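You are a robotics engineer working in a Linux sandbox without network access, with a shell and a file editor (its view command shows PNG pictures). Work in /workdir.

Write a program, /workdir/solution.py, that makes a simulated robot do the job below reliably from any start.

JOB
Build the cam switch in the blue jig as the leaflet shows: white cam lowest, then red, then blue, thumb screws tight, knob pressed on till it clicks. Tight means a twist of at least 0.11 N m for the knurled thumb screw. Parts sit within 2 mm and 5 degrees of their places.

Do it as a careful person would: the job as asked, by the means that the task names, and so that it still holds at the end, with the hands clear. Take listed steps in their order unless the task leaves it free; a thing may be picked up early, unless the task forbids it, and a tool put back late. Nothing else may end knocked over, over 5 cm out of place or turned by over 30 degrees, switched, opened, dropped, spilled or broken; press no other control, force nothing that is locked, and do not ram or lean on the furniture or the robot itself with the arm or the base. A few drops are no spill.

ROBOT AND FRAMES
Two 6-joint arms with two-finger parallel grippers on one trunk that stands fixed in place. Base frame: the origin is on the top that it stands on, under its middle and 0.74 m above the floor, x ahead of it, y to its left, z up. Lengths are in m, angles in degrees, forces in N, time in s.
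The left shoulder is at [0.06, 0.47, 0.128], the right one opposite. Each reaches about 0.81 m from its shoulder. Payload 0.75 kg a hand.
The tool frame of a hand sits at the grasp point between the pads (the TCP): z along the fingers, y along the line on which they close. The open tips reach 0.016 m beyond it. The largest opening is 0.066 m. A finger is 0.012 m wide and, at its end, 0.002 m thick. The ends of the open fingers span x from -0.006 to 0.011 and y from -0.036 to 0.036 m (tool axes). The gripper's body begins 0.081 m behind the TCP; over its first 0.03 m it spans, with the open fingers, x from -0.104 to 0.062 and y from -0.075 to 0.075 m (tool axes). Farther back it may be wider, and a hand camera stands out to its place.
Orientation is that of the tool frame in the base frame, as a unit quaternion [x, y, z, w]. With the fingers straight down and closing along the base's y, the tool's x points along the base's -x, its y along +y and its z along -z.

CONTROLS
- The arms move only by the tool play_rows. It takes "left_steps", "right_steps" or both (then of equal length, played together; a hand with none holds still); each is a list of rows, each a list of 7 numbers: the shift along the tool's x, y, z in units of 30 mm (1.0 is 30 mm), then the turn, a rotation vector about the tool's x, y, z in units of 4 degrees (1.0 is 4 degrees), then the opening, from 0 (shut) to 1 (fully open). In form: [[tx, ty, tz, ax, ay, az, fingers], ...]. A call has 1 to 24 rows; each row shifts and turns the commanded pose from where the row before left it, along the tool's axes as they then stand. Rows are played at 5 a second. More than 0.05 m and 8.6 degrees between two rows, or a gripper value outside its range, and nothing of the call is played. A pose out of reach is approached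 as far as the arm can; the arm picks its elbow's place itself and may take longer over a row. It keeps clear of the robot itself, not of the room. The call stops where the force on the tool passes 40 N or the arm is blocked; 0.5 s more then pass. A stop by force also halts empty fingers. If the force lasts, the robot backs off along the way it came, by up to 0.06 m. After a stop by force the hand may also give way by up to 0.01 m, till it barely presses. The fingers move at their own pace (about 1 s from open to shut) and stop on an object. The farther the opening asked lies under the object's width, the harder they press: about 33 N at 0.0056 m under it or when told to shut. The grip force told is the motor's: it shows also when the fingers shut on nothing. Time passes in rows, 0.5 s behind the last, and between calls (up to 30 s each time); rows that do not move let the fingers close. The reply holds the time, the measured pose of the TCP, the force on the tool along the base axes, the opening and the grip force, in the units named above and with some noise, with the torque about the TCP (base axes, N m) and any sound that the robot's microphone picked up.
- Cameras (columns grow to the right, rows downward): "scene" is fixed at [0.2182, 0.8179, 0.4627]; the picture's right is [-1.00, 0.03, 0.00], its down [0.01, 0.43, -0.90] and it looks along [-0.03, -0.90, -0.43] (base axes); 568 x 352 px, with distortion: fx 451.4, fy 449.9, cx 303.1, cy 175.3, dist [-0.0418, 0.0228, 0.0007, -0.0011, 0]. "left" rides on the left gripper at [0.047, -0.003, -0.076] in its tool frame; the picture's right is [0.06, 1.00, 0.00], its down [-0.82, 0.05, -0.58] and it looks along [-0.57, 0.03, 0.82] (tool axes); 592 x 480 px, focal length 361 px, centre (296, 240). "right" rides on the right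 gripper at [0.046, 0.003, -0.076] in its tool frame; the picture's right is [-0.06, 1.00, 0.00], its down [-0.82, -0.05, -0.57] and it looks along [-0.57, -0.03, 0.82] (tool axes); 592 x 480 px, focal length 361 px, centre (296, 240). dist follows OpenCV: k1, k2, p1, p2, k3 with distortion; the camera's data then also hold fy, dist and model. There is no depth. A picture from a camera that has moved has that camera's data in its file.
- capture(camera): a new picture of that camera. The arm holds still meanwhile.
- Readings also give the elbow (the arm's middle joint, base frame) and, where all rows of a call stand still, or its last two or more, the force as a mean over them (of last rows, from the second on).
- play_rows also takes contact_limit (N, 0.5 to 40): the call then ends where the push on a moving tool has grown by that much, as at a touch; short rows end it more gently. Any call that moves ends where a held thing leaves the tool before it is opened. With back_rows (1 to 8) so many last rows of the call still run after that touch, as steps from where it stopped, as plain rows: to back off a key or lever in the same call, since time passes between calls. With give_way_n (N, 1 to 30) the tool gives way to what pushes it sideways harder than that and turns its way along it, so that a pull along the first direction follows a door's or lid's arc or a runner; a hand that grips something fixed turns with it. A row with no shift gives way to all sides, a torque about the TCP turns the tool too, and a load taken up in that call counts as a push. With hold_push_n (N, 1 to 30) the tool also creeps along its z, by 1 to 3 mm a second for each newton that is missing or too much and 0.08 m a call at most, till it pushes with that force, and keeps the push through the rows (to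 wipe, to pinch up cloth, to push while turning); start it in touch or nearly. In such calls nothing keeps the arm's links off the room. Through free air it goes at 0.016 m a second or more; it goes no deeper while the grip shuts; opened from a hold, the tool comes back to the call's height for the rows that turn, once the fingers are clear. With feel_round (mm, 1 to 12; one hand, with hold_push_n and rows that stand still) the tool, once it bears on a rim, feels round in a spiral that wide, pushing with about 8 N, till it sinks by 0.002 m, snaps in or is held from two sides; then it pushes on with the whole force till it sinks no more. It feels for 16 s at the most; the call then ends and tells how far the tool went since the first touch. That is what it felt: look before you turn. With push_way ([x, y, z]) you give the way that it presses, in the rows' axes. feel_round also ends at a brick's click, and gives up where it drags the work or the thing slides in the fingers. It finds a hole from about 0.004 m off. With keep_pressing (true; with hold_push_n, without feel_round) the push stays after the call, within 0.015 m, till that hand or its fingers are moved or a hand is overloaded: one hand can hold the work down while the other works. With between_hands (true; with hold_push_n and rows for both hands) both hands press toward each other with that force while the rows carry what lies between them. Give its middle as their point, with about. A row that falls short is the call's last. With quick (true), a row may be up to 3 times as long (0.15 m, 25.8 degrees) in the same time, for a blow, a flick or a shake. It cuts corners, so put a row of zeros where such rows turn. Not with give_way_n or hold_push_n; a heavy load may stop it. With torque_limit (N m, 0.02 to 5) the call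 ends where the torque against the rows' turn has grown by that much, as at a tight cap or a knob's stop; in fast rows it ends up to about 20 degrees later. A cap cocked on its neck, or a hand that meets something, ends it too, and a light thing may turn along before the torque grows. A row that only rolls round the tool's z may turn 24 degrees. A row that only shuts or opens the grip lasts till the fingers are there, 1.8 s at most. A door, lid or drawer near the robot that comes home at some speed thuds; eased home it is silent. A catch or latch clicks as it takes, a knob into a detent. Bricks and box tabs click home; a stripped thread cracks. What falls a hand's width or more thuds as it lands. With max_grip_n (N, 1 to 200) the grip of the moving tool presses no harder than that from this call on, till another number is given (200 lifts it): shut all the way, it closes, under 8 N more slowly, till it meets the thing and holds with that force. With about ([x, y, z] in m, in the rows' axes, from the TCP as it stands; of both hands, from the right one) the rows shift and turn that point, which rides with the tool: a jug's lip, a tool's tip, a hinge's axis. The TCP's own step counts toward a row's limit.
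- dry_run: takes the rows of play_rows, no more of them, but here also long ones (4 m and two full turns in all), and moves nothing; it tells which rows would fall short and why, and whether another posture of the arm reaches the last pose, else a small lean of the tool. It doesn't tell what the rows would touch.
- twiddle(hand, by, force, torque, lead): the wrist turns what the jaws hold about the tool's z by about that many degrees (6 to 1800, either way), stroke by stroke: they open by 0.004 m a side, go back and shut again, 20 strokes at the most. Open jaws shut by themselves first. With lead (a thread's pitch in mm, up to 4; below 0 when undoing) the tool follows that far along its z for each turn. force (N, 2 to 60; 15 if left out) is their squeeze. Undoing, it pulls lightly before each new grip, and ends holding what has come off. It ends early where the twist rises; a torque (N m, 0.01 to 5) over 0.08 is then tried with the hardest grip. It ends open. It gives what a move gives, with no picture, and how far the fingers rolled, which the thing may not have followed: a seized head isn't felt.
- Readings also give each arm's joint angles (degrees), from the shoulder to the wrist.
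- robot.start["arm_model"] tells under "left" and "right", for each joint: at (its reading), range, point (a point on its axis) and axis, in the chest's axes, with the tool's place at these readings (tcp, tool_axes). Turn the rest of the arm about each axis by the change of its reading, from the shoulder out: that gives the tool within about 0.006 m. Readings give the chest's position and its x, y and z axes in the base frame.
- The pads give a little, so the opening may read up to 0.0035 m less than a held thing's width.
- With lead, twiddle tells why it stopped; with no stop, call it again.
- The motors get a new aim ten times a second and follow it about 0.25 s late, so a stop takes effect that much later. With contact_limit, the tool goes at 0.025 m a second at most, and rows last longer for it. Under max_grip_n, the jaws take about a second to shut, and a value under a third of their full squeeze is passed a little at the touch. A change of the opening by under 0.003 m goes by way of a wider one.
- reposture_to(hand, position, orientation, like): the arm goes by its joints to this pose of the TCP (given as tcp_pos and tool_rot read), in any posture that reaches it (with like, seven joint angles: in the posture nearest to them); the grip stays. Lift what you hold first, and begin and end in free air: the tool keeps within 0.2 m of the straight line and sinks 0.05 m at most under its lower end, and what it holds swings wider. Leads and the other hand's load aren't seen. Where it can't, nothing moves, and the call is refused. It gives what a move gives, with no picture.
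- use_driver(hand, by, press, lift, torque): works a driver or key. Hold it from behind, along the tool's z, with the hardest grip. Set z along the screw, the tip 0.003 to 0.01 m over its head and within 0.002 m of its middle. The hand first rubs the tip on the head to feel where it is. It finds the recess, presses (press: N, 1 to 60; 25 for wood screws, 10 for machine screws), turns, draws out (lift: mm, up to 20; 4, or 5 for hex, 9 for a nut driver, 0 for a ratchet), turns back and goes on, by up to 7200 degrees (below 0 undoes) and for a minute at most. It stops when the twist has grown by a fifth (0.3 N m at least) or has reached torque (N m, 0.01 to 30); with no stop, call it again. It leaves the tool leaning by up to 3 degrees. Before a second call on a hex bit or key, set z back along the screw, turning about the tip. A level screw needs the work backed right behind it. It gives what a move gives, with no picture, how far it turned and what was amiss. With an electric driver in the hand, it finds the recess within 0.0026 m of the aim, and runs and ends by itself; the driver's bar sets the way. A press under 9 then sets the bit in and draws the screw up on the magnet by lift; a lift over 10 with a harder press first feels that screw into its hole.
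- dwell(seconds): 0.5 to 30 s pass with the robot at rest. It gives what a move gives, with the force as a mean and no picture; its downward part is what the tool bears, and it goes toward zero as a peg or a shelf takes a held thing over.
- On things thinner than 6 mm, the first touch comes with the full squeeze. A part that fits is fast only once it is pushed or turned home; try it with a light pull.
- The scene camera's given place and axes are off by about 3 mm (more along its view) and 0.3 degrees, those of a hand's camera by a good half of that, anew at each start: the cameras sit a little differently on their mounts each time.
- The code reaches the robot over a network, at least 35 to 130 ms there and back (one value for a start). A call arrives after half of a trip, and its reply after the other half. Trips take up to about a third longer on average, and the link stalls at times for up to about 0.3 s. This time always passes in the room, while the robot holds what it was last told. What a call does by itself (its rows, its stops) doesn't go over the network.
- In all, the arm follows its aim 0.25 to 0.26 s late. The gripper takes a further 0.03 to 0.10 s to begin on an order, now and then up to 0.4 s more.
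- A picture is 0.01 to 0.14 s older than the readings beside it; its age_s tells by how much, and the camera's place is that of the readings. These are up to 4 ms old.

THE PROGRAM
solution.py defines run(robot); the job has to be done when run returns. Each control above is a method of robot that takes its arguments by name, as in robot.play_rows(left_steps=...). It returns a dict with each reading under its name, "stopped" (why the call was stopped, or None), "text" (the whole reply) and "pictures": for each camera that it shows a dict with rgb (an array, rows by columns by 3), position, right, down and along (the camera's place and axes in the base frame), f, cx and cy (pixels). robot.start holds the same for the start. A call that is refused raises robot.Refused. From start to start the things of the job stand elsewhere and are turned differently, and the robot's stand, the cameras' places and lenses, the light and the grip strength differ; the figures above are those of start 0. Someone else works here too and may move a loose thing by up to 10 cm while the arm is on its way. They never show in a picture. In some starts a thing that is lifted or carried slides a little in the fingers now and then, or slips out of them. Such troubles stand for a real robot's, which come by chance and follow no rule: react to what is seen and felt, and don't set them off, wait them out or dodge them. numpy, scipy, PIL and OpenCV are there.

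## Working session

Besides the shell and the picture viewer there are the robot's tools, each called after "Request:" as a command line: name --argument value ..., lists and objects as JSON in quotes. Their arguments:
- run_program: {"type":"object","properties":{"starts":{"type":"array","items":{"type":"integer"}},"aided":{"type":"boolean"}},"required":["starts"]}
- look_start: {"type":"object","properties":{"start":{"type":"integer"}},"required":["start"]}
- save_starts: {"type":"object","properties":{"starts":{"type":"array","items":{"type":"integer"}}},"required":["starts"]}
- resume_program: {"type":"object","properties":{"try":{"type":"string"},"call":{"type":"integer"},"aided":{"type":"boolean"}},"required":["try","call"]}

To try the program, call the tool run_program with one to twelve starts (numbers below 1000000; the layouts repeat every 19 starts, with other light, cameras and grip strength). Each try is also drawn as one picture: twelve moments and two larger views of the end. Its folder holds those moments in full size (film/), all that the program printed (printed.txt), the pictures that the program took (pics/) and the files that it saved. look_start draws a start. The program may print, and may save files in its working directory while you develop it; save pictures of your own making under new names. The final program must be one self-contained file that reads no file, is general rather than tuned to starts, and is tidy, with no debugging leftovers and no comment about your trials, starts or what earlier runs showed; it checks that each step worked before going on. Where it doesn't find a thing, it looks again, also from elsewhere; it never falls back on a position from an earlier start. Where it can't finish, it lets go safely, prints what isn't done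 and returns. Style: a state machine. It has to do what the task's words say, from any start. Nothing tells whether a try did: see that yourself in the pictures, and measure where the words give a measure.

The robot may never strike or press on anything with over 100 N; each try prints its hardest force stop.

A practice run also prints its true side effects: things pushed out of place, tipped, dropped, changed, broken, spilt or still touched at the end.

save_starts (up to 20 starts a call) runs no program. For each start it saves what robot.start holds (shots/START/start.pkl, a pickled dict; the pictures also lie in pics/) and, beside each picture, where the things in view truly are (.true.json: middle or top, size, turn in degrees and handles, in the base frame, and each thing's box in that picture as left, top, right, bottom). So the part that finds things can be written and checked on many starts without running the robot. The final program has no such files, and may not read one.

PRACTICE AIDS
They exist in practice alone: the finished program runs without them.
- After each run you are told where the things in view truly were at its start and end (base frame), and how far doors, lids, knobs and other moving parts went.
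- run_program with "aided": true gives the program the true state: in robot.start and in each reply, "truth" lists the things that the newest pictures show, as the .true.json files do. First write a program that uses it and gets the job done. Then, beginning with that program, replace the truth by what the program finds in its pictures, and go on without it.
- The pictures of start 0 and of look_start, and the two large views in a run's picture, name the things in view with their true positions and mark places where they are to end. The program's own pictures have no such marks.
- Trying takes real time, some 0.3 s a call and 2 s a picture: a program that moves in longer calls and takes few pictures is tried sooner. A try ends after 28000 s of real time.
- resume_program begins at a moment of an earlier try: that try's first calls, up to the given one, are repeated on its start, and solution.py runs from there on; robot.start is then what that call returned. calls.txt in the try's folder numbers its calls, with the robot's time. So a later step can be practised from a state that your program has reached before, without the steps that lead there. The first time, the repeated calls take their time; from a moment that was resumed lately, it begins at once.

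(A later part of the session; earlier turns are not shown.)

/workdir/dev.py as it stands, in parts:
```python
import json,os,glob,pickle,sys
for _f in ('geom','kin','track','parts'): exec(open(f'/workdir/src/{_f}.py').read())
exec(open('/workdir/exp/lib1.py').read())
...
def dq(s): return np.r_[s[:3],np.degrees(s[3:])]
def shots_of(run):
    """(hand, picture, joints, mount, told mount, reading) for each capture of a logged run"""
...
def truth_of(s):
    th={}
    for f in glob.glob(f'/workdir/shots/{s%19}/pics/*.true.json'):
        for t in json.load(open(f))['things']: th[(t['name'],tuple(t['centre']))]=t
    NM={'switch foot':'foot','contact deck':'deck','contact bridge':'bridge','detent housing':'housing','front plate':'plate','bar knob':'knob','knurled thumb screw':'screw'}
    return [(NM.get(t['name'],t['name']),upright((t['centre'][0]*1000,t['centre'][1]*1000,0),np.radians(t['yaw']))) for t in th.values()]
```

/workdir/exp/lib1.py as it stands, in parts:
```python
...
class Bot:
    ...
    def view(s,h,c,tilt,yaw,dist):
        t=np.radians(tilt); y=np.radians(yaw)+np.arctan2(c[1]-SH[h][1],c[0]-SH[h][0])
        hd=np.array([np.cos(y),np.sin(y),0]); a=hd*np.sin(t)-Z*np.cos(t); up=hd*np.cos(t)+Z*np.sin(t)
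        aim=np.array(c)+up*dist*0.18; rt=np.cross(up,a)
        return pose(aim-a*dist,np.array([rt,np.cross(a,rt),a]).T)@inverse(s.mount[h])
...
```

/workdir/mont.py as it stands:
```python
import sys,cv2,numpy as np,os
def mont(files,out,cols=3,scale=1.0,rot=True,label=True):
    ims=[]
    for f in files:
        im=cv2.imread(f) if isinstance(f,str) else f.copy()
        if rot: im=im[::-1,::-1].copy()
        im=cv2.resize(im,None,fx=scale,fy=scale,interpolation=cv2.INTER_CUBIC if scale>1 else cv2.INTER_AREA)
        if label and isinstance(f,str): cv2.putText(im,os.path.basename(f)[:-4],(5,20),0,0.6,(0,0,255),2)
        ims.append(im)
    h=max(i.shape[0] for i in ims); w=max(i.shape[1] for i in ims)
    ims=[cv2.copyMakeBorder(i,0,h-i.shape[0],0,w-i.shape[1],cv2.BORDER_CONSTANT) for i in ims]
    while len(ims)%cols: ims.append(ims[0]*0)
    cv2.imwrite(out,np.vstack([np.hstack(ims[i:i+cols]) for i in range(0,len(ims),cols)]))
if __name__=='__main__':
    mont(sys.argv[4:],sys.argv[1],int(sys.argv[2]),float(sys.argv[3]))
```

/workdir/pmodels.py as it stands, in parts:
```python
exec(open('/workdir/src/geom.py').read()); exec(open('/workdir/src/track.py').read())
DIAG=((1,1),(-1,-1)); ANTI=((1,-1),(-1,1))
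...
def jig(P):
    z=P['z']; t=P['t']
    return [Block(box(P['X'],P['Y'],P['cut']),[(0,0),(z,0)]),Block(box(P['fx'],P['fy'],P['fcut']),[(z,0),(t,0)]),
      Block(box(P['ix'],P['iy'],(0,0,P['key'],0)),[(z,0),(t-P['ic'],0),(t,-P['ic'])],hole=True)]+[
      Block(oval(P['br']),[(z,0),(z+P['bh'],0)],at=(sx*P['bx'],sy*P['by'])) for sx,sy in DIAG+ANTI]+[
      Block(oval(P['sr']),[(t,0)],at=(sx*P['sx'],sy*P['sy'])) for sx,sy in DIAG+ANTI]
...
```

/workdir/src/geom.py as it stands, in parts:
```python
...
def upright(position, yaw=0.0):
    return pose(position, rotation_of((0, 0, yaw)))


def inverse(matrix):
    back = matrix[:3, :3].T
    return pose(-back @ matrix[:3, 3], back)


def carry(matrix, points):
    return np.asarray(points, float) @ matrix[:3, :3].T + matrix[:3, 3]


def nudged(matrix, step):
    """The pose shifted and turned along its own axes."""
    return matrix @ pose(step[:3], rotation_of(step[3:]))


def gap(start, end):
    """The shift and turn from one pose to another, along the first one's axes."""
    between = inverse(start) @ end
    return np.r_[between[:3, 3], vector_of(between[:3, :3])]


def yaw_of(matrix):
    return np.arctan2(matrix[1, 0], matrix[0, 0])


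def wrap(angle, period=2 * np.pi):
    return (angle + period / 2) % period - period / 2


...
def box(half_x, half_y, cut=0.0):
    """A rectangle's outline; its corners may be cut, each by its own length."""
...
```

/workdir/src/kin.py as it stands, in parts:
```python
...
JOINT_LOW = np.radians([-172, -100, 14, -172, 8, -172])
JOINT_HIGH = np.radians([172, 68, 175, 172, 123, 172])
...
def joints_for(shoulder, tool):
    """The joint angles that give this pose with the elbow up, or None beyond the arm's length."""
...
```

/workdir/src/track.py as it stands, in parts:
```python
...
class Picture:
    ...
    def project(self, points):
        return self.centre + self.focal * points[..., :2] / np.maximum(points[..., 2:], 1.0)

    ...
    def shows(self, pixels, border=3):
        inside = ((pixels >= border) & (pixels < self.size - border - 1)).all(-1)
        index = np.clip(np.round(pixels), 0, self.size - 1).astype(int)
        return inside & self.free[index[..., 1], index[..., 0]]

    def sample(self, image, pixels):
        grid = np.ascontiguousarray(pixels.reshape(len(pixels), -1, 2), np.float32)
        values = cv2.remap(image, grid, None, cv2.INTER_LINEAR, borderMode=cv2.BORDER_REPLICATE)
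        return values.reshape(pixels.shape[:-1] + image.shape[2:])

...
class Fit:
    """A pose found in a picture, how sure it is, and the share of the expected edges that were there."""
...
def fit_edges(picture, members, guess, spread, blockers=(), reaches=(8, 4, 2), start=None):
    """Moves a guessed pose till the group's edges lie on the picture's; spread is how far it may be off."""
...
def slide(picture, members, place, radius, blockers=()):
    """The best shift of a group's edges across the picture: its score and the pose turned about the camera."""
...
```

View /workdir/v/a.png

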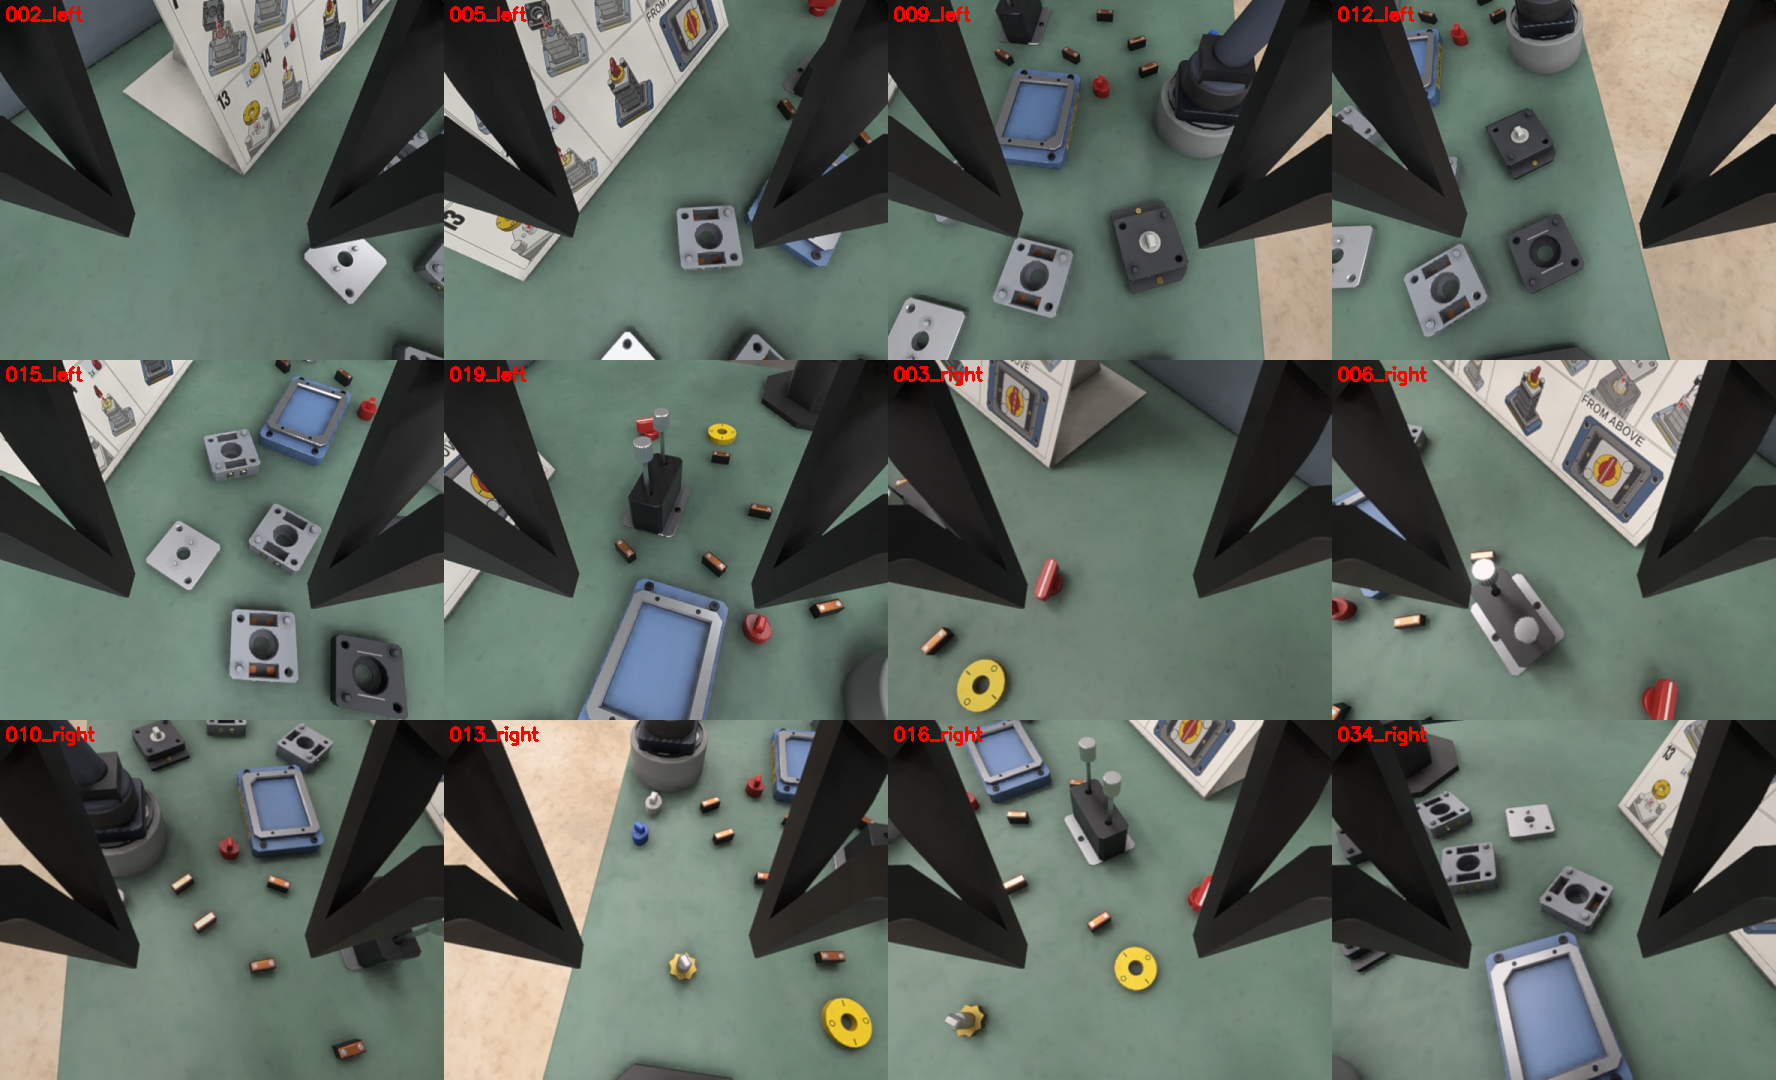

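```bash
cd /workdir; cat _a.py | head -60; echo -----; cat _b.py | head -60; grep -h jig runs/009_start*/printed.txt; grep -l STOP runs/009_start*/printed.txt; python - <<'E'
import pickle
L=pickle.load(open('/workdir/runs/009_start3/log.pkl','rb'))
for e in L[:4]:
    print(e[0],{k:(v if k not in('pictures','arm_model','text') else type(v)) for k,v in e[2].items()})
print(L[1][2]['text'])
E
```

```text
import shapefit as sf
from shapefit import *
import pmodels
def holder(P): return [Block(box(P['ax'],P['ay'],P['ac']),[(0,0),(P['az'],0)],faint=(0,)),Block(box(P['bx'],P['by'],P['bc']),[(P['az'],0),(P['z'],0)])]+[Block(oval(P['hr']),[(4,0),(P['z'],0)],(s*24,0),hole=True) for s in (1,-1)]+[Block(oval(P['mr']),[(P['az']+.5,0)],(0,s*P['my'])) for s in (1,-1)]
def screw(P): return [Block(oval(P['sr']),[(0,0),(P['hz'],0)]),Block(oval(P['r']),[(P['hz'],0),(102,0)])]
MODELS['screw']=(screw,dict(sr=2,hz=85,r=7.8))
fs=[B%i for i in (43,89,91,94,96)]
VIEWS['holder']=lambda:[(f,upright((231,-150,0),np.radians(-79))) for f in fs]
best=None
for z in (42,47,52):
  for bx,by,ay in ((39,15,27),(40,16,28)):
    MODELS['holder']=(holder,dict(ax=bx,ay=ay,ac=3,az=2,bx=bx,by=by,bc=4,z=z,hr=3.5,mr=3,my=21.5))
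    views=init('holder'); bundle('holder',views,('az','ac','bc'),iters=(6,4,3,2,2),sig=2)
    sh=Shape(holder(MODELS['holder'][1])); sc=[fit_edges(v[0],[(sh,I)],v[1],np.array([1,1,1,.01,.01,.01]),reaches=(2,)).score for v in views]; print(z,np.round(sc,2))
    if best is None or np.mean(sc)>best[0]: best=(np.mean(sc),views,sh,dict(MODELS['holder'][1]))
_,views,sh,P=best; print(P)
ims=[overlay(v[0],[([(sh,I)],v[1])]) for v in views[:4]]
sv=[]
for v in views:
    for s in (1,-1):
        g=v[1]@upright((24*s,0,3)); ss=Shape(screw(MODELS['screw'][1]))
        f=fit_edges(v[0],[(ss,I)],g,np.array([1,1,3,.04,.04,.001]),[(sh,v[1])],reaches=(12,8,4,2)); sv.append([v[0],f.place,'',f.score]); print(round(f.score,2),gap(g,f.place).round(3))
ims+=[overlay(v[0],[([(ss,I)],v[1])]) for v in sv[:2]+sv[4:6]]
mont(ims,'v/a.png',4,rot=False)
-----
from dev import *
import re,time
R={}
for s in map(int,sys.argv[2:]):
    run=f'runs/009_start{s}'; S=shots_of(run); c=np.array(re.findall(r'-?\d+\.',open(run+'/printed.txt').read())[:3],float)
    J=[(SHAPES['jig'],I)]; obs=[]; jig=None; t0=time.time()
    for i in list(range(10,22))+list(range(10)):
        h,pic,q,M,MT,r,cmd=S[i]; C=links(SH[h],q)[0]@M
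        if i in (10,16):
            c_=[slide(pic,J,inverse(C)@upright(c,np.radians(y0+y)),60) for y0 in (90,-90) for y in range(-24,25,4)]
            c_.sort(key=lambda x:-x[0])
            f=max((fit_edges(pic,J,p,np.array([9,9,9,.08,.08,.08]),reaches=(10,6,4,2)) for _,p in c_[:6]),key=lambda f:f.score)
        else:
            g=inverse(C)@jig[h]; _,p=slide(pic,J,g,25)
            f=fit_edges(pic,J,p,np.array([9,9,9,.05,.05,.05]),reaches=(8,4,2,2))
        if i==10: jig={}
        if i>=10: jig[h]=C@f.place
        if f.count>100 and f.score>.5: obs.append((h,'jig',q,M,f.place,f.information,f.score,i,None,cmd))
        if i>=10: print(s,i,h,'%.2f'%f.score,int(f.count),(C@f.place)[:3,3],np.degrees(vector_of((C@f.place)[:3,:3]@upright((0,0,0),-yaw_of(C@f.place))[:3,:3]))[:2],np.degrees(yaw_of(C@f.place)).round(1))
        for n,P in truth_of(s):
            if n in ('deck','housing','plate') and i<10:
                g=inverse(C)@P; m=[(SHAPES[n],I)]
                if g[2,3]<10 or not pic.shows(pic.project(carry(g,box(29,29)@np.eye(2,3)))).all(): continue
                _,p=slide(pic,m,g,22); f=fit_edges(pic,m,p,np.array([9,9,9,.05,.05,.05]),reaches=(6,4,2,2))
                if f.score>.55: obs.append((h,n,q,M,f.place,f.information,f.score,i,P,cmd))
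    R[s]=obs; print(len(obs),time.time()-t0)
pickle.dump(R,open(sys.argv[1],'wb'))
jig [108. -28.   0.]
jig [ 92. -26.   0.]
jig [164.  26.   0.]
jig [168.  14.   0.]
jig [176.  68.   0.]
jig [122. -26.   0.]
jig [190.  16.   0.]
jig [100.   0.   0.]
jig [182. -18.   0.]
jig [130. -48.   0.]
jig [118. -10.   0.]
jig [110. -30.   0.]
start {'stopped': None, 'text': <class 'str'>, 'time': 0.0, 'left_tcp_pos': [0.2885, -0.0024, 0.2134], 'left_tool_rot': [0.003, 1.0, 0.008, -0.004], 'left_wrist_force': [-0.7, 0.9, -0.8], 'left_wrist_torque': [-0.05, -0.03, 0.01], 'left_gripper_width': 0.0662, 'left_gripper_force': 0.1, 'left_joint angles': [64.2, 42.9, 0.0, 26.5, 0.0, 111.7, 63.9], 'left_elbow': [0.1694, 0.2475, 0.3078], 'right_tcp_pos': [0.3101, -0.3937, 0.281], 'right_tool_rot': [0.0, 1.0, -0.003, -0.005], 'right_wrist_force': [0.4, 0.2, 0.7], 'right_wrist_torque': [0.0, -0.05, 0.0], 'right_gripper_width': 0.0659, 'right_gripper_force': 0.0, 'right_joint angles': [17.1, -17.3, 0.0, 98.0, -0.1, 100.0, 17.0], 'right_elbow': [0.0289, -0.4783, 0.4326], 'chest position': [-0.0, 0.0001, 0.1281], 'chest axes': [[1.0, 0.0, 0.0], [0.0, 1.0, 0.0], [0.0, 0.0, 1.0]], 'pictures': <class 'dict'>, 'arm_model': <class 'dict'>}
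play_rows {'stopped': None, 'text': <class 'str'>, 'time': 2.6, 'left_tcp_pos': [0.3218, 0.3489, 0.1893], 'left_tool_rot': [0.418, 0.903, 0.037, -0.094], 'left_wrist_force': [8.3, -5.3, 2.5], 'left_wrist_torque': [0.06, 0.23, 0.03], 'left_gripper_width': 0.0662, 'left_gripper_force': 0.0, 'left_joint angles': [27.4, -5.6, 0.0, 104.7, -3.8, 91.9, -22.1], 'left_elbow': [0.0865, 0.4551, 0.4314], 'right_tcp_pos': [0.3227, -0.3469, 0.1917], 'right_tool_rot': [-0.42, 0.902, -0.043, -0.093], 'right_wrist_force': [2.1, 0.3, 4.1], 'right_wrist_torque': [-0.03, 0.35, -0.08], 'right_gripper_width': 0.0659, 'right_gripper_force': 0.1, 'right_joint angles': [28.1, -5.4, 0.0, 104.0, -4.4, 92.4, -21.6], 'right_elbow': [0.0857, -0.4578, 0.4301], "left joints allow a turn about the tool's z of": [150.0, -190.0], "right joints allow a turn about the tool's z of": [190.0, -150.0], 'chest position': [-0.0, 0.0001, 0.1281], 'chest axes': [[1.0, 0.0, 0.0], [0.0, 1.0, 0.0], [0.0, 0.0, 1.0]], 'pictures': <class 'dict'>}
capture {'stopped': None, 'text': <class 'str'>, 'taken': '', 'pictures': <class 'dict'>}
capture {'stopped': None, 'text': <class 'str'>, 'taken': '', 'pictures': <class 'dict'>}
time: 2.6
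left_tcp_pos: [0.3218, 0.3489, 0.1893]
left_tool_rot: [0.418, 0.903, 0.037, -0.094]
left_wrist_force: [8.3, -5.3, 2.5]
left_wrist_torque: [0.06, 0.23, 0.03]
left_gripper_width: 0.0662
left_gripper_force: 0.0
left_joint angles: [27.4, -5.6, 0.0, 104.7, -3.8, 91.9, -22.1]
left_elbow: [0.0865, 0.4551, 0.4314]
right_tcp_pos: [0.3227, -0.3469, 0.1917]
right_tool_rot: [-0.42, 0.902, -0.043, -0.093]
right_wrist_force: [2.1, 0.3, 4.1]
right_wrist_torque: [-0.03, 0.35, -0.08]
right_gripper_width: 0.0659
right_gripper_force: 0.1
right_joint angles: [28.1, -5.4, 0.0, 104.0, -4.4, 92.4, -21.6]
right_elbow: [0.0857, -0.4578, 0.4301]
left joints allow a turn about the tool's z of: [150.0, -190.0]
right joints allow a turn about the tool's z of: [190.0, -150.0]
chest position: [-0.0, 0.0001, 0.1281]
chest axes: [[1.0, 0.0, 0.0], [0.0, 1.0, 0.0], [0.0, 0.0, 1.0]]
```

```bash
cd /workdir; cat > src/model.py <<'E'


class ArmModel:
    """Where a tool truly is for its joint readings, learnt from things seen lying on the table."""
    SPREAD = np.r_[np.radians([1, 0.6, 0.6, 2.2, 1.5, 2.5, 0.3, 0.5, 0.3, 0.6]), 2, 2, 2]
    PLAY = np.radians([0.05, 0.05, 0.05, 0.2, 0.15, 0.2])

    def __init__(self, side):
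        self.shoulder = np.array([60.0, 470.0 * side, 128.0])
        self.errors = np.zeros(13)
        self.sightings = []
        self.jig = None

    def moments(self, joints):
        """How hard gravity turns each joint, on a scale of about one."""
        tool, points, axes = links(self.shoulder, joints)
        turning = (np.cross(points[3] + 100 * tool[:3, 2] - points, -Z) * axes).sum(1)
        return turning[1:5] / (300, 300, 100, 100)

    def bend(self, moments):
        return self.errors[:6] + np.r_[0, self.errors[6:10] * moments, 0]

    def links(self, joints, moments=None):
        moments = self.moments(joints) if moments is None else moments
        return links(self.shoulder + self.errors[10:], joints + self.bend(moments))

    def tool(self, joints):
        return self.links(joints)[0]

    def joints(self, tool):
        """The readings at which the tool truly has this pose, or None out of reach."""
        joints = bent = joints_for(self.shoulder + self.errors[10:], tool)
        if bent is None:
            return None
        for _ in range(3):
            joints = bent - self.bend(self.moments(joints))
        return joints if np.all((joints > JOINT_LOW) & (joints < JOINT_HIGH)) else None

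    def learn(self, joints, seen, information, is_jig=False):
        """Adds a thing's pose in the tool's frame: it lies flat on the table, and the jig never moves."""
        self.sightings.append((joints, self.moments(joints), seen, 4 * np.linalg.inv(information), is_jig))
        if is_jig and self.jig is None:
            self.jig = levelled(self.tool(joints) @ seen)

    def solve(self, rounds=3):
        for _ in range(rounds):
            normal = np.diag(np.r_[1 / self.SPREAD ** 2, 1e-6, 1e-6, 1e-2])
            pull = -normal @ np.r_[self.errors, 0, 0, 0]
            for joints, moments, seen, covariance, is_jig in self.sightings:
                tool, points, axes = self.links(joints, moments)
                found = tool @ seen
                rest = self.jig if is_jig else levelled(found)
                back = rest[:3, :3].T
                twists = np.vstack([back @ np.cross(axes, found[:3, 3] - points).T, back @ axes.T])
                jacobian = np.c_[twists, twists[:, 1:5] * moments, np.vstack([back, 0 * back]), -np.eye(6)[:, [0, 1, 5]]]
                rows = slice(0, 6) if is_jig else slice(2, 5)
                noise = covariance + twists * self.PLAY ** 2 @ twists.T + np.diag([0.2, 0.2, 0.3, 2e-3, 2e-3, 2e-3]) ** 2
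                miss, jacobian, weight = gap(rest, found)[rows], jacobian[rows], np.linalg.inv(noise[rows, rows])
                weight /= np.sqrt(1 + miss @ weight @ miss / 9)
                normal += jacobian.T @ weight @ jacobian
                pull -= jacobian.T @ weight @ miss
            step = np.linalg.solve(normal, pull)
            self.errors += step[:13]
            if self.jig is not None:
                self.jig = nudged(self.jig, [step[13], step[14], 0, 0, 0, step[15]])
E
python - <<'E'
s=open('/workdir/src/geom.py').read()
s=s.replace('''def wrap(angle''','''def levelled(matrix, height=0.0):
    return upright((matrix[0, 3], matrix[1, 3], height), yaw_of(matrix))


def wrap(angle''')
open('/workdir/src/geom.py','w').write(s)
s=open('/workdir/dev.py').read()
s=s.replace("('geom','kin','track','parts')","('geom','kin','model','track','parts')")
open('/workdir/dev.py','w').write(s)
E
cat > _a.py <<'E'
from dev import *
import time
R={**pickle.load(open('/tmp/o1.pkl','rb')),**pickle.load(open('/tmp/o2.pkl','rb'))}
E=[];MOD={}
for s,obs in R.items():
    for h,side in (('left',1),('right',-1)):
        m=ArmModel(side); o=[x for x in obs if x[0]==h]
        for _,n,q,M,pl,inf,sc,i,P,cmd in o: m.learn(q,M@pl,inf,n=='jig')
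        t=time.time(); m.solve(8); t=time.time()-t
        res=np.array([dq(gap(m.jig,m.tool(x[2])@x[3]@x[4])) for x in o if x[1]=='jig' and x[7]>=10])
        oth=np.array([(m.tool(x[2])@x[3]@x[4])[:3,3]-x[8][:3,3] for x in o if x[1]!='jig']+[np.zeros(3)])
        print(s,h[0],len(o),'%.2f'%t,np.degrees(m.errors[:10]).round(1),m.errors[10:].round(1),res.std(0),np.abs(oth).max(0).round(1),m.jig[:2,3].round(0))
        E.append(m.errors); MOD[s,h]=(m.errors,m.jig)
E=np.array(E); print(np.degrees(E[:,:10]).mean(0),np.degrees(E[:,:10]).std(0),E[:,10:].mean(0))
pickle.dump(MOD,open('/tmp/mod.pkl','wb'))
E
python _a.py
```

```text
0 l 10 0.05 [ 0.  -0.2 -0.4 -5.1 -0.6  2.2  0.  -0.3 -0.  -0.3] [-0.  0.  0.] [0.14 0.21 0.3  0.12 0.1  0.07] [0. 0. 0.] [101. -27.]
0 r 16 0.08 [ 0.   0.1  0.1 -1.8  0.1  0.5 -0.   0.   0.   0.1] [-0.   0.  -0.8] [0.15 0.27 0.25 0.09 0.1  0.04] [3.9 5.3 1.6] [114. -22.]
1 l 9 0.05 [-0.   0.2 -0.2  2.3  0.5 -2.2  0.1 -0.2  0.  -0.4] [0.  0.  0.2] [0.16 0.14 0.2  0.14 0.08 0.05] [0. 0. 0.] [116. -19.]
1 r 19 0.10 [ 0.  -0.5 -0.  -0.1 -0.7  3.2 -0.3 -0.2 -0.  -0. ] [-0.  -0.  -0.9] [0.17 0.36 0.23 0.1  0.1  0.07] [4.7 3.7 5.2] [115. -22.]
2 l 11 0.06 [-0.   0.4 -0.1  0.5 -0.5 -0.4 -0.1 -0.2 -0.  -0.4] [ 0.   0.  -0.1] [0.12 0.17 0.34 0.13 0.13 0.05] [2.6 1.2 1.7] [113. -21.]
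2 r 15 0.08 [ 0.   0.4  0.4 -0.  -0.5 -2.1 -0.1  0.1  0.   0.4] [-0.  -0.   0.6] [0.43 0.39 0.38 0.09 0.08 0.06] [2.6 1.8 1.7] [110. -20.]
3 l 17 0.09 [-0.  -0.1  0.1 -0.6 -0.3  1.5 -0.1 -0.1  0.   0.1] [ 0.   0.  -0.8] [0.1  0.2  0.22 0.13 0.12 0.05] [1.2 1.4 1.6] [190.  19.]
3 r 10 0.05 [ 0.  -0.3 -0.2 -0.3 -0.1 -0.4  0.  -0.2 -0.  -0. ] [-0.   0.   0.7] [0.08 0.24 0.33 0.2  0.15 0.08] [0.5 3.9 1.7] [193.  19.]
4 l 6 0.03 [ 0.1  0.  -0.3 -1.5  1.   1.   0.2 -0.2  0.  -0. ] [ 0.  -0.   1.2] [0. 0. 0. 0. 0. 0.] [2.  0.  0.7] [107. -22.]
4 r 16 0.08 [-0.  -0.   0.1  0.8  1.   2.4 -0.1  0.1 -0.   0.2] [ 0.  -0.   0.4] [0.15 0.13 0.16 0.16 0.13 0.07] [5.5 1.9 1.6] [104. -20.]
5 l 15 0.08 [ 0.   0.2 -0.   0.6 -0.3 -0.4 -0.2 -0.1 -0.   0.3] [-0.   0.  -0.7] [0.13 0.04 0.23 0.05 0.09 0.01] [2.6 3.  1.1] [193. -29.]
5 r 12 0.07 [ 0.  -0.  -0.2  0.7  2.2  0.6 -0.  -0.2 -0.  -0.1] [ 0.  -0.   1.1] [0.11 0.09 0.21 0.26 0.11 0.05] [7.3 1.3 1.9] [183. -29.]
6 l 10 0.05 [-0.   0.4 -0.1  0.2 -0.6  2.1 -0.  -0.2 -0.  -0.4] [0.  0.  0.1] [0.1  0.12 0.29 0.13 0.1  0.04] [0. 0. 0.] [113. -21.]
6 r 15 0.08 [ 0.  -0.4 -0.   2.3 -1.8 -1.5 -0.1 -0.1  0.  -0. ] [ 0.   0.  -0.6] [0.51 0.36 0.2  0.29 0.83 0.07] [4.1 4.  3.4] [112. -19.]
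7 l 9 0.05 [-0.  -0.1 -0.1 -1.3  2.1  1.2  0.1 -0.2 -0.  -0.3] [ 0.  -0.   1.3] [0.16 0.13 0.21 0.19 0.07 0.04] [0. 0. 0.] [ 99. -22.]
7 r 17 0.09 [ 0.  -0.1  0.3  1.   1.  -0.7 -0.   0.1  0.   0.1] [ 0.  -0.  -0.4] [0.17 0.23 0.2  0.08 0.07 0.03] [6.8 0.7 1.7] [102. -20.]
8 l 11 0.06 [-0.   0.1  0.1 -3.1  0.1 -0.8  0.  -0.  -0.  -0.2] [0.  0.  0.8] [0.21 0.23 0.3  0.17 0.08 0.05] [12.4  0.5  2.3] [100. -25.]
8 r 16 0.08 [ 0.   0.1  0.2 -2.  -1.4  1.3 -0.   0.1 -0.   0.2] [-0.   0.  -0.7] [0.31 0.16 0.18 0.06 0.12 0.05] [8.7 5.5 1.4] [119. -23.]
10 l 17 0.09 [-0.   0.3  0.1  2.7 -1.  -3.1 -0.1 -0.   0.   0.3] [-0.  -0.  -0.3] [0.12 0.1  0.2  0.14 0.11 0.02] [9.3 8.5 1.1] [201.  24.]
10 r 11 0.06 [ 0.  -0.2 -0.2 -0.9 -0.1  4.   0.  -0.2 -0.  -0.1] [-0.   0.  -0.1] [0.17 0.24 0.27 0.26 0.09 0.06] [3.5 4.5 1.7] [194.  18.]
11 l 17 0.09 [-0.  -0.2  0.3  0.2  1.8 -0.4 -0.1  0.1 -0.  -0. ] [-0.  -0.  -0.5] [0.14 0.11 0.2  0.08 0.07 0.03] [8.7 2.  1.2] [182.  20.]
11 r 9 0.05 [ 0.  -0.1 -0.1 -1.9  1.6  3.7  0.1 -0.1 -0.  -0. ] [ 0.  0. -0.] [0.16 0.13 0.29 0.12 0.07 0.06] [0. 0. 0.] [191.  17.]
13 l 11 0.06 [-0.  -0.1 -0.  -5.  -1.2 -1.4 -0.2 -0.1  0.  -0.1] [-0.  -0.  -0.5] [0.12 0.19 0.14 0.15 0.05 0.05] [4.2 7.9 1.3] [182.  63.]
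13 r 9 0.05 [ 0.   0.3 -0.2 -2.6 -0.5  3.6 -0.  -0.1 -0.   0.2] [ 0. -0.  0.] [0.22 0.12 0.14 0.33 0.1  0.05] [0. 0. 0.] [201.  66.]
[ 0.01 -0.   -0.02 -0.63  0.08  0.58 -0.04 -0.1  -0.   -0.03] [0.04 0.24 0.2  1.99 1.08 1.96 0.1  0.13 0.01 0.21] [ 0. -0. -0.]
```

```bash
cd /workdir; python - <<'E'
s=open('src/model.py').read()
i=s.index('    def learn(')
s=s[:i].rstrip()+'''


class Calibration:
    """Fits both arms' errors so that what they saw lies flat on the table and the jig stays in one place."""
    PLAY = np.radians([0.05, 0.05, 0.05, 0.2, 0.15, 0.2])
    SLACK = np.diag([0.2, 0.2, 0.3, 0.002, 0.002, 0.002]) ** 2

    def __init__(self, models):
        self.models, self.sightings, self.jig = models, [], None

    def learn(self, view, fit, is_jig=False):
        seen, moments = view.mount @ fit.place, view.model.moments(view.joints)
        self.sightings.append((view.model, view.joints, moments, seen, 4 * np.linalg.inv(fit.information), is_jig))
        if is_jig and self.jig is None:
            self.jig = levelled(view.camera() @ fit.place)

    def solve(self, rounds=2):
        for _ in range(rounds):
            normal = np.diag(np.r_[np.tile(1 / ArmModel.SPREAD ** 2, 2), 1e-6, 1e-6, 1e-2])
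            pull = -normal @ np.r_[self.models[0].errors, self.models[1].errors, 0, 0, 0]
            for model, joints, moments, seen, covariance, is_jig in self.sightings:
                tool, points, axes = model.links(joints, moments)
                found = tool @ seen
                rest = self.jig if is_jig else levelled(found)
                back = rest[:3, :3].T
                twists = np.vstack([back @ np.cross(axes, found[:3, 3] - points).T, back @ axes.T])
                jacobian, first = np.zeros((6, 29)), 13 * self.models.index(model)
                jacobian[:, first:first + 13] = np.c_[twists, twists[:, 1:5] * moments, np.vstack([back, 0 * back])]
                jacobian[:, 26:] = -np.eye(6)[:, [0, 1, 5]]
                rows = slice(0, 6) if is_jig else slice(2, 5)
                noise = covariance + twists * self.PLAY ** 2 @ twists.T + self.SLACK
                miss, jacobian, weight = gap(rest, found)[rows], jacobian[rows], np.linalg.inv(noise[rows, rows])
                weight /= np.sqrt(1 + miss @ weight @ miss / 9)
                normal += jacobian.T @ weight @ jacobian
                pull -= jacobian.T @ weight @ miss
            step = np.linalg.solve(normal, pull)
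            for k, model in enumerate(self.models):
                model.errors += step[13 * k:13 * k + 13]
            if self.jig is not None:
                self.jig = nudged(self.jig, [step[26], step[27], 0, 0, 0, step[28]])
'''
s=s.replace('''    PLAY = np.radians([0.05, 0.05, 0.05, 0.2, 0.15, 0.2])

    def __init__(self, side)''','''
    def __init__(self, side)''').replace('''        self.sightings = []
        self.jig = None

    def moments''','''
    def moments''').replace(', learnt from things seen lying on the table.',': joint offsets, sag and a shift of the shoulder.')
open('src/model.py','w').write(s)
E
cat >> dev.py <<'E'
class _V:
    def __init__(s,model,q,M): s.model,s.joints,s.mount=model,q,M
    def camera(s): return s.model.tool(s.joints)@s.mount
E
cat > _a.py <<'E'
from dev import *
R={**pickle.load(open('/tmp/o1.pkl','rb')),**pickle.load(open('/tmp/o2.pkl','rb'))}
MOD={}
PT={'deck':[(10,22,18),(-10,-22,18),(-10,22,18),(10,-22,18)],'housing':[(10,22,14),(-10,-22,14),(-10,22,14),(10,-22,14)],'plate':[(0,20,9),(0,-20,9),(22,0,9),(-22,0,9)],
'foot':[(0,20,18),(0,-20,18),(20,0,18),(-20,0,18)],'bridge':[(0,0,13.6),(0,2,13.6),(0,-2,13.6)],'white cam':[(0,0,25),(0,0,14),(0,0,8)],'red cam':[(0,0,25),(0,0,14),(0,0,8)],'blue cam':[(0,0,25),(0,0,14),(0,0,8)],
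'star wheel':[(10,0,10),(0,10,10),(-10,0,10),(0,-10,10)],'dial ring':[(10,10,9),(-10,10,9),(10,-10,9),(-10,-10,9)],'knob':[(4,8,27),(-4,8,27),(4,-8,27),(-4,-8,27)],'jig':[(0,0,16),(20,0,16),(-20,0,16)]}
D={}
for s,obs in R.items():
    ms={'left':ArmModel(1),'right':ArmModel(-1)}; c=Calibration(list(ms.values()))
    for h,n,q,M,pl,inf,sc,i,P,cmd in obs: c.learn(_V(ms[h],q,M),Fit(pl,inf,sc,0),n=='jig')
    c.solve(8); MOD[s]=(ms['left'].errors,ms['right'].errors,c.jig)
    S=shots_of(f'runs/009_start{s}'); tabs=[]
    for h,pic,q,M,MT,r,cmd in S[:10]:
        C=ms[h].tool(q)@M; t=pic.tone; g=(t[...,1]>t[...,0]*1.08)&(t[...,1]>t[...,2]*1.0)&pic.free; tab=np.median(t[g],0); tabs.append(tab)
        for n,P in truth_of(s)+[('jig',c.jig)]:
            if n not in PT: continue
            G=inverse(C)@P; m=[(SHAPES[n],I)]
            if G[2,3]<10 or G[2,3]>350 or not pic.shows(pic.project(carry(G,box(20,20)@np.eye(2,3)))).all(): continue
            _,p=slide(pic,m,G,22); f=fit_edges(pic,m,p,np.array([3,3,3,.015,.015,.05]),reaches=(4,2,2))
            col=np.median(pic.sample(t,pic.project(carry(f.place,PT[n]))),0)
            D.setdefault(n,[]).append(np.r_[s,f.score,f.count,col/tab])
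    print(s,c.jig[:2,3].round(0),np.median(tabs[::2],0).round(),np.median(tabs[1::2],0).round(),np.array(tabs)[:,1].round())
pickle.dump(MOD,open('/tmp/mod.pkl','wb')); pickle.dump(D,open('/tmp/col.pkl','wb'))
for n,d in D.items():
    d=np.array(d); c=d[:,3:]*(100,130,112); k=np.c_[d[:,1],c.mean(1),c[:,0]/c[:,1],c[:,2]/c[:,1]]
    print(n,len(d)); print(np.percentile(k,[3,15,50,85,97],axis=0).T)
E
python _a.py
```

```text
Traceback (most recent call last):
  File "/workdir/_a.py", line 10, in <module>
    for h,n,q,M,pl,inf,sc,i,P,cmd in obs: c.learn(_V(ms[h],q,M),Fit(pl,inf,sc,0),n=='jig')
                                                  ^^
NameError: name '_V' is not defined
```

```bash
cd /workdir; sed -i 's/_V/VV/' dev.py _a.py; python _a.py
```

```text
0 [112. -24.] [117. 138. 120.] [115. 141. 123.] [138. 184. 138. 134. 127. 141. 130. 134. 138. 161.]
1 [112. -20.] [ 99. 117. 107.] [ 94. 107.  92.] [128. 125. 117. 112. 121. 103. 113. 103. 107. 107.]
2 [112. -21.] [113. 132. 116.] [114. 140. 125.] [132. 162. 126. 140. 133. 132. 125. 132. 134. 157.]
3 [191.  20.] [ 98. 120. 108.] [110. 129. 114.] [120. 124. 120. 129. 113. 120. 119. 148. 135. 139.]
4 [107. -21.] [101. 117.  95.] [ 92. 108.  88.] [132. 111. 117. 117. 109. 101.  95. 102. 124. 108.]
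5 [188. -30.] [136. 162. 150.] [138. 166. 155.] [162. 160. 161. 135. 148. 171. 165. 166. 165. 191.]
6 [115. -20.] [119. 147. 129.] [113. 135. 119.] [147. 135. 147. 139. 147. 134. 127. 131. 138. 153.]
7 [104. -21.] [ 93. 108.  92.] [ 94. 112.  95.] [112. 123.  97. 112. 108. 106.  99. 105. 118. 119.]
8 [112. -23.] [109. 130. 116.] [106. 123. 107.] [134. 122. 130. 126. 122. 119. 116. 124. 133. 123.]
10 [193.  20.] [128. 156. 137.] [121. 143. 124.] [163. 168. 156. 118. 144. 143. 155. 166. 169. 140.]
11 [184.  20.] [110. 132. 116.] [104. 130. 120.] [144. 127. 132. 113. 128. 130. 141. 146. 128. 140.]
13 [193.  67.] [ 88. 106.  92.] [120. 144. 125.] [107. 144. 106. 144.  98. 134.  99. 153. 110. 153.]
star wheel 13
[[  0.72   0.74   0.78   0.81   0.82]
 [ 86.13 110.07 136.   172.36 193.75]
 [  0.93   0.98   1.01   1.08   1.12]
 [  0.47   0.5    0.55   0.72   0.79]]
white cam 23
[[  0.7    0.75   0.79   0.83   0.84]
 [ 85.36 101.01 135.5  168.24 205.02]
 [  0.91   0.92   0.93   0.95   0.95]
 [  0.91   0.92   0.93   0.94   0.95]]
bridge 111
[[  0.64   0.68   0.74   0.81   0.89]
 [ 62.95  92.45 153.82 203.95 227.39]
 [  0.92   0.97   1.36   1.6    1.7 ]
 [  0.52   0.57   0.63   0.77   0.9 ]]
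red cam 19
[[ 0.74  0.81  0.82  0.87  0.88]
 [30.38 40.09 60.74 78.25 99.15]
 [ 1.89  2.35  3.27  3.85  5.71]
 [ 0.75  0.85  0.89  0.93  0.95]]
blue cam 23
[[  0.76   0.79   0.83   0.88   0.91]
 [ 42.31  51.05  73.71 122.8  130.47]
 [  0.38   0.44   0.53   0.65   0.67]
 [  1.54   1.65   1.84   2.04   2.13]]
housing 16
[[  0.64   0.68   0.76   0.81   0.82]
 [ 72.61  75.37  79.11  87.19 102.35]
 [  0.91   0.91   0.93   0.94   0.94]
 [  1.     1.01   1.02   1.03   1.03]]
jig 21
[[  0.74   0.77   0.82   0.85   0.88]
 [121.29 125.37 129.91 143.38 152.1 ]
 [  0.73   0.73   0.75   0.79   0.8 ]
 [  1.18   1.19   1.25   1.29   1.3 ]]
foot 14
[[ 0.67  0.76  0.79  0.86  0.87]
 [59.89 65.08 75.56 84.74 86.94]
 [ 0.9   0.91  0.93  0.93  0.94]
 [ 1.    1.01  1.02  1.04  1.05]]
deck 60
[[  0.65   0.68   0.73   0.77   0.8 ]
 [127.06 136.99 150.82 167.98 174.75]
 [  0.9    0.91   0.92   0.93   0.93]
 [  0.99   1.     1.01   1.02   1.02]]
plate 12
[[  0.72   0.74   0.82   0.87   0.87]
 [158.29 162.17 171.84 205.52 219.27]
 [  0.92   0.93   0.94   0.95   0.95]
 [  0.97   0.97   0.98   0.99   0.99]]
dial ring 2
[[  0.85   0.85   0.86   0.86   0.86]
 [133.09 135.9  144.11 152.31 155.13]
 [  1.05   1.05   1.05   1.05   1.05]
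 [  0.22   0.23   0.27   0.3    0.31]]
```

```bash
cd /workdir; cat shapefit.py; python - <<'E'
from dev import *
MOD=pickle.load(open('/tmp/mod.pkl','rb')); ims=[]
for s in (3,0,10,13,5):
    T=[P for n,P in truth_of(s) if n=='screw']
    print(s,[(P[:2,3],np.degrees(yaw_of(P))) for P in T])
    if len(T)<2: continue
    ms={'left':ArmModel(1),'right':ArmModel(-1)}; ms['left'].errors,ms['right'].errors,_=MOD[s]
    c=(T[0][:3,3]+T[1][:3,3])/2+(0,0,55)
    for h,pic,q,M,MT,r,cmd in shots_of(f'runs/009_start{s}'):
        C=ms[h].tool(q)@M; p=carry(inverse(C),c); px=pic.project(p)
        if p[2]<260 and pic.shows(px+np.array([(0,0),(40,0),(-40,0),(0,60),(0,-60)])).all():
            w=150*361/p[2]; k=-400/w; im=cv2.warpAffine(pic.rgb[...,::-1],np.array([[k,0,200-k*px[0]],[0,k,200-k*px[1]]]),(400,400),flags=cv2.INTER_CUBIC); ims.append((255*(im/255.)**.7).astype(np.uint8))
print(len(ims)); mont(ims[:12],'v/a.png',4,rot=False)
E
```

```text
import sys,glob,pickle
from pmodels import *
from mont import mont
I=np.eye(4)
FM=np.zeros((480,592),np.uint8)
def fingermask(pic):
    m=np.zeros((480,592),np.uint8)
    for poly in ([(0,205),(180,145),(194,197),(100,480),(0,480)],[(592,170),(416,142),(405,190),(500,480),(592,480)]):
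        cv2.fillPoly(m,[np.array(poly)],1)
    pic.free=m==0
A='runs/005_start0/pics/%03d_right.png'; B='runs/005_start10/pics/%03d_right.png'
C=sorted(glob.glob('runs/006_start0/pics/*_right.png'))[1:]
Bs=sorted(glob.glob('runs/005_start10/pics/*_right.png'))[1:]
def near(files,c,dmax):
    o=[]
    for f in files:
        p=loadpic(f); s=carry(inverse(p.told),np.array([c]))[0]; u=p.project(s)
        if 0<s[2] and np.linalg.norm(s)<dmax and 170<u[0]<420 and 40<u[1]<400: o.append(f)
    return o
def V(files,x,y,yaw,dmax=200): return [(f,upright((x,y,0),np.radians(yaw))) for f in near(files,(x,y,10),dmax)]
VIEWS=dict(
 deck=lambda:V([A%i for i in (4,7,9,11)],87,-296,94),
 housing=lambda:V(C[5:17],296,-182,75),
 foot=lambda:V(C[5:17],183,-86,89),
 plate=lambda:V(C[5:17]+[A%19],-22,-256,86),
 jig=lambda:V([A%i for i in (40,42,47)]+C[-3:-1],114,-14,88,260)+V([B%i for i in (98,101,103)],184,10,-103,280),
 white=lambda:V(Bs,71,-41,-39), red=lambda:V(Bs,160,-162,-143), blue=lambda:V(Bs,22,-187,-53),
 star=lambda:V(Bs,-14,-267,-67), bridge=lambda:V(Bs,78,-236,-81)+V(Bs,119,-47,-56),
 ring=lambda:V(Bs,198,-271,None or 0), knob=lambda:V(Bs,272,-267,0))
def init(name):
    sh=shape(name); out=[]
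    for f,T in VIEWS[name]():
        pic=loadpic(f); fingermask(pic); best=[]
        for dy in (range(0,180,10) if name in('ring','knob') else (-12,-8,-4,0,4,8,12)):
          for dz in (-6,0,6):
            g=inverse(pic.told)@T@upright((0,0,dz),np.radians(dy))
            best.append(slide(pic,[(sh,I)],g,45))
        best.sort(key=lambda b:-b[0])
        fits=[fit_edges(pic,[(sh,I)],g,[5,5,5,.05,.05,.1],reaches=(6,4,2)) for s,g in best[:5]]
        ft=max(fits,key=lambda f:f.score); out.append([pic,ft.place,f,ft.score])
    return out
def bundle(name,views,fixed=(),iters=(3,2,2,2),sig=1.0,rotprior=.03):
    fn,P=MODELS[name]; keys=[k for k in P if k not in fixed]; P0=dict(P); g0=[v[1].copy() for v in views]
    for reach in iters:
      sh=Shape(fn(P)); dP=[]
      for k in keys:
          Q=dict(P); Q[k]+=1e-3
          try: dP.append((Shape(fn(Q),counts=sh.counts).points-sh.points)/1e-3)
          except ValueError:
              Q[k]-=2e-3; dP.append(-(Shape(fn(Q),counts=sh.counts).points-sh.points)/1e-3)
      dP=np.array(dP); n=len(keys); N=n+6*len(views); dat=[]
      for i,(pic,T,f,_) in enumerate(views):
          idx=sh.facing(inverse(T)[:3,3]); idx=idx[pic.shows(pic.project(carry(T,sh.points[idx])))]
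          px,nr=edge_normals(pic,T,sh.points[idx],sh.tangents[idx]); off,st=pic.crossings(px,nr,reach)
          J=edge_jacobian(pic,T,sh.points[idx],nr); Jf=np.zeros((len(idx),N)); Jf[:,:n]=np.einsum('nj,knj->nk',J[:,:3],dP[:,idx]); Jf[:,n+6*i:n+6*i+6]=J
          dat.append((Jf,off,st,sh.weights[idx]))
      J,off,st,w=[np.concatenate(x) for x in zip(*dat)]
      pr=np.r_[[1/(sig*(10 if k=='turn' else 1))**2 for k in keys],np.tile([.01,.01,.01,1/rotprior**2,1/rotprior**2,1],len(views))]
      cur=np.r_[[P[k]-P0[k] for k in keys],np.concatenate([gap(g,v[1]) for g,v in zip(g0,views)])]
      x=np.zeros(N)
      for width in np.geomspace(reach/1.5,max(.5,reach/4),8):
          mis=off-(J@x)[:,None]; lk=st/(st+6)*np.exp(-.5*(mis/width)**2); tot=lk.sum(1); m=(lk*mis).sum(1)/(tot+1e-9); tr=w*tot/(tot+.15)
          H=J.T@(J*tr[:,None])+np.diag(pr); x+=np.linalg.solve(H,J.T@(tr*m)-pr*(cur+x))
      for k,d in zip(keys,x): P[k]+=d
      for i,v in enumerate(views): v[1]=nudged(v[1],x[n+6*i:n+6*i+6])
    sd=np.sqrt(np.diag(np.linalg.inv(H)))*.5
    print(name,' '.join(f'{k}={P[k]:.2f}({s:.2f})' for k,s in zip(keys,sd)),'rms',np.sqrt((tr*m*m).sum()/tr.sum()).round(2))
def store(name):
    d=json.load(open('params.json')) if os.path.exists('params.json') else {}
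    d[name]=MODELS[name][1]; json.dump(d,open('params.json','w'))
FIX=dict(jig=('ix',),white=('top',),red=('top',),blue=('top',),star=('top',),knob=('top','y'),ring=('r',),bridge=('y',),foot=())
if __name__=='__main__':
    ims=[]
    for name in sys.argv[2:]:
        views=init(name); print([(v[2][-13:-10],round(v[3],2)) for v in views])
        if sys.argv[1]!='show':
            bundle(name,views,FIX.get(name,())+('c','cb','hc','bc','kc','sc','tc','tz','iy','o1','o2') if name!='jig' else ('ix',))
            if sys.argv[1]=='store': store(name)
        sh=shape(name); ims+=[overlay(v[0],[([(sh,I)],v[1])]) for v in views[:4]]
    mont(ims,'v/a.png',4,rot=False)
3 [(array([ 251., -121.]), np.float64(-90.0)), (array([ 251., -169.]), np.float64(-90.0))]
0 []
10 []
13 []
5 []
4
```

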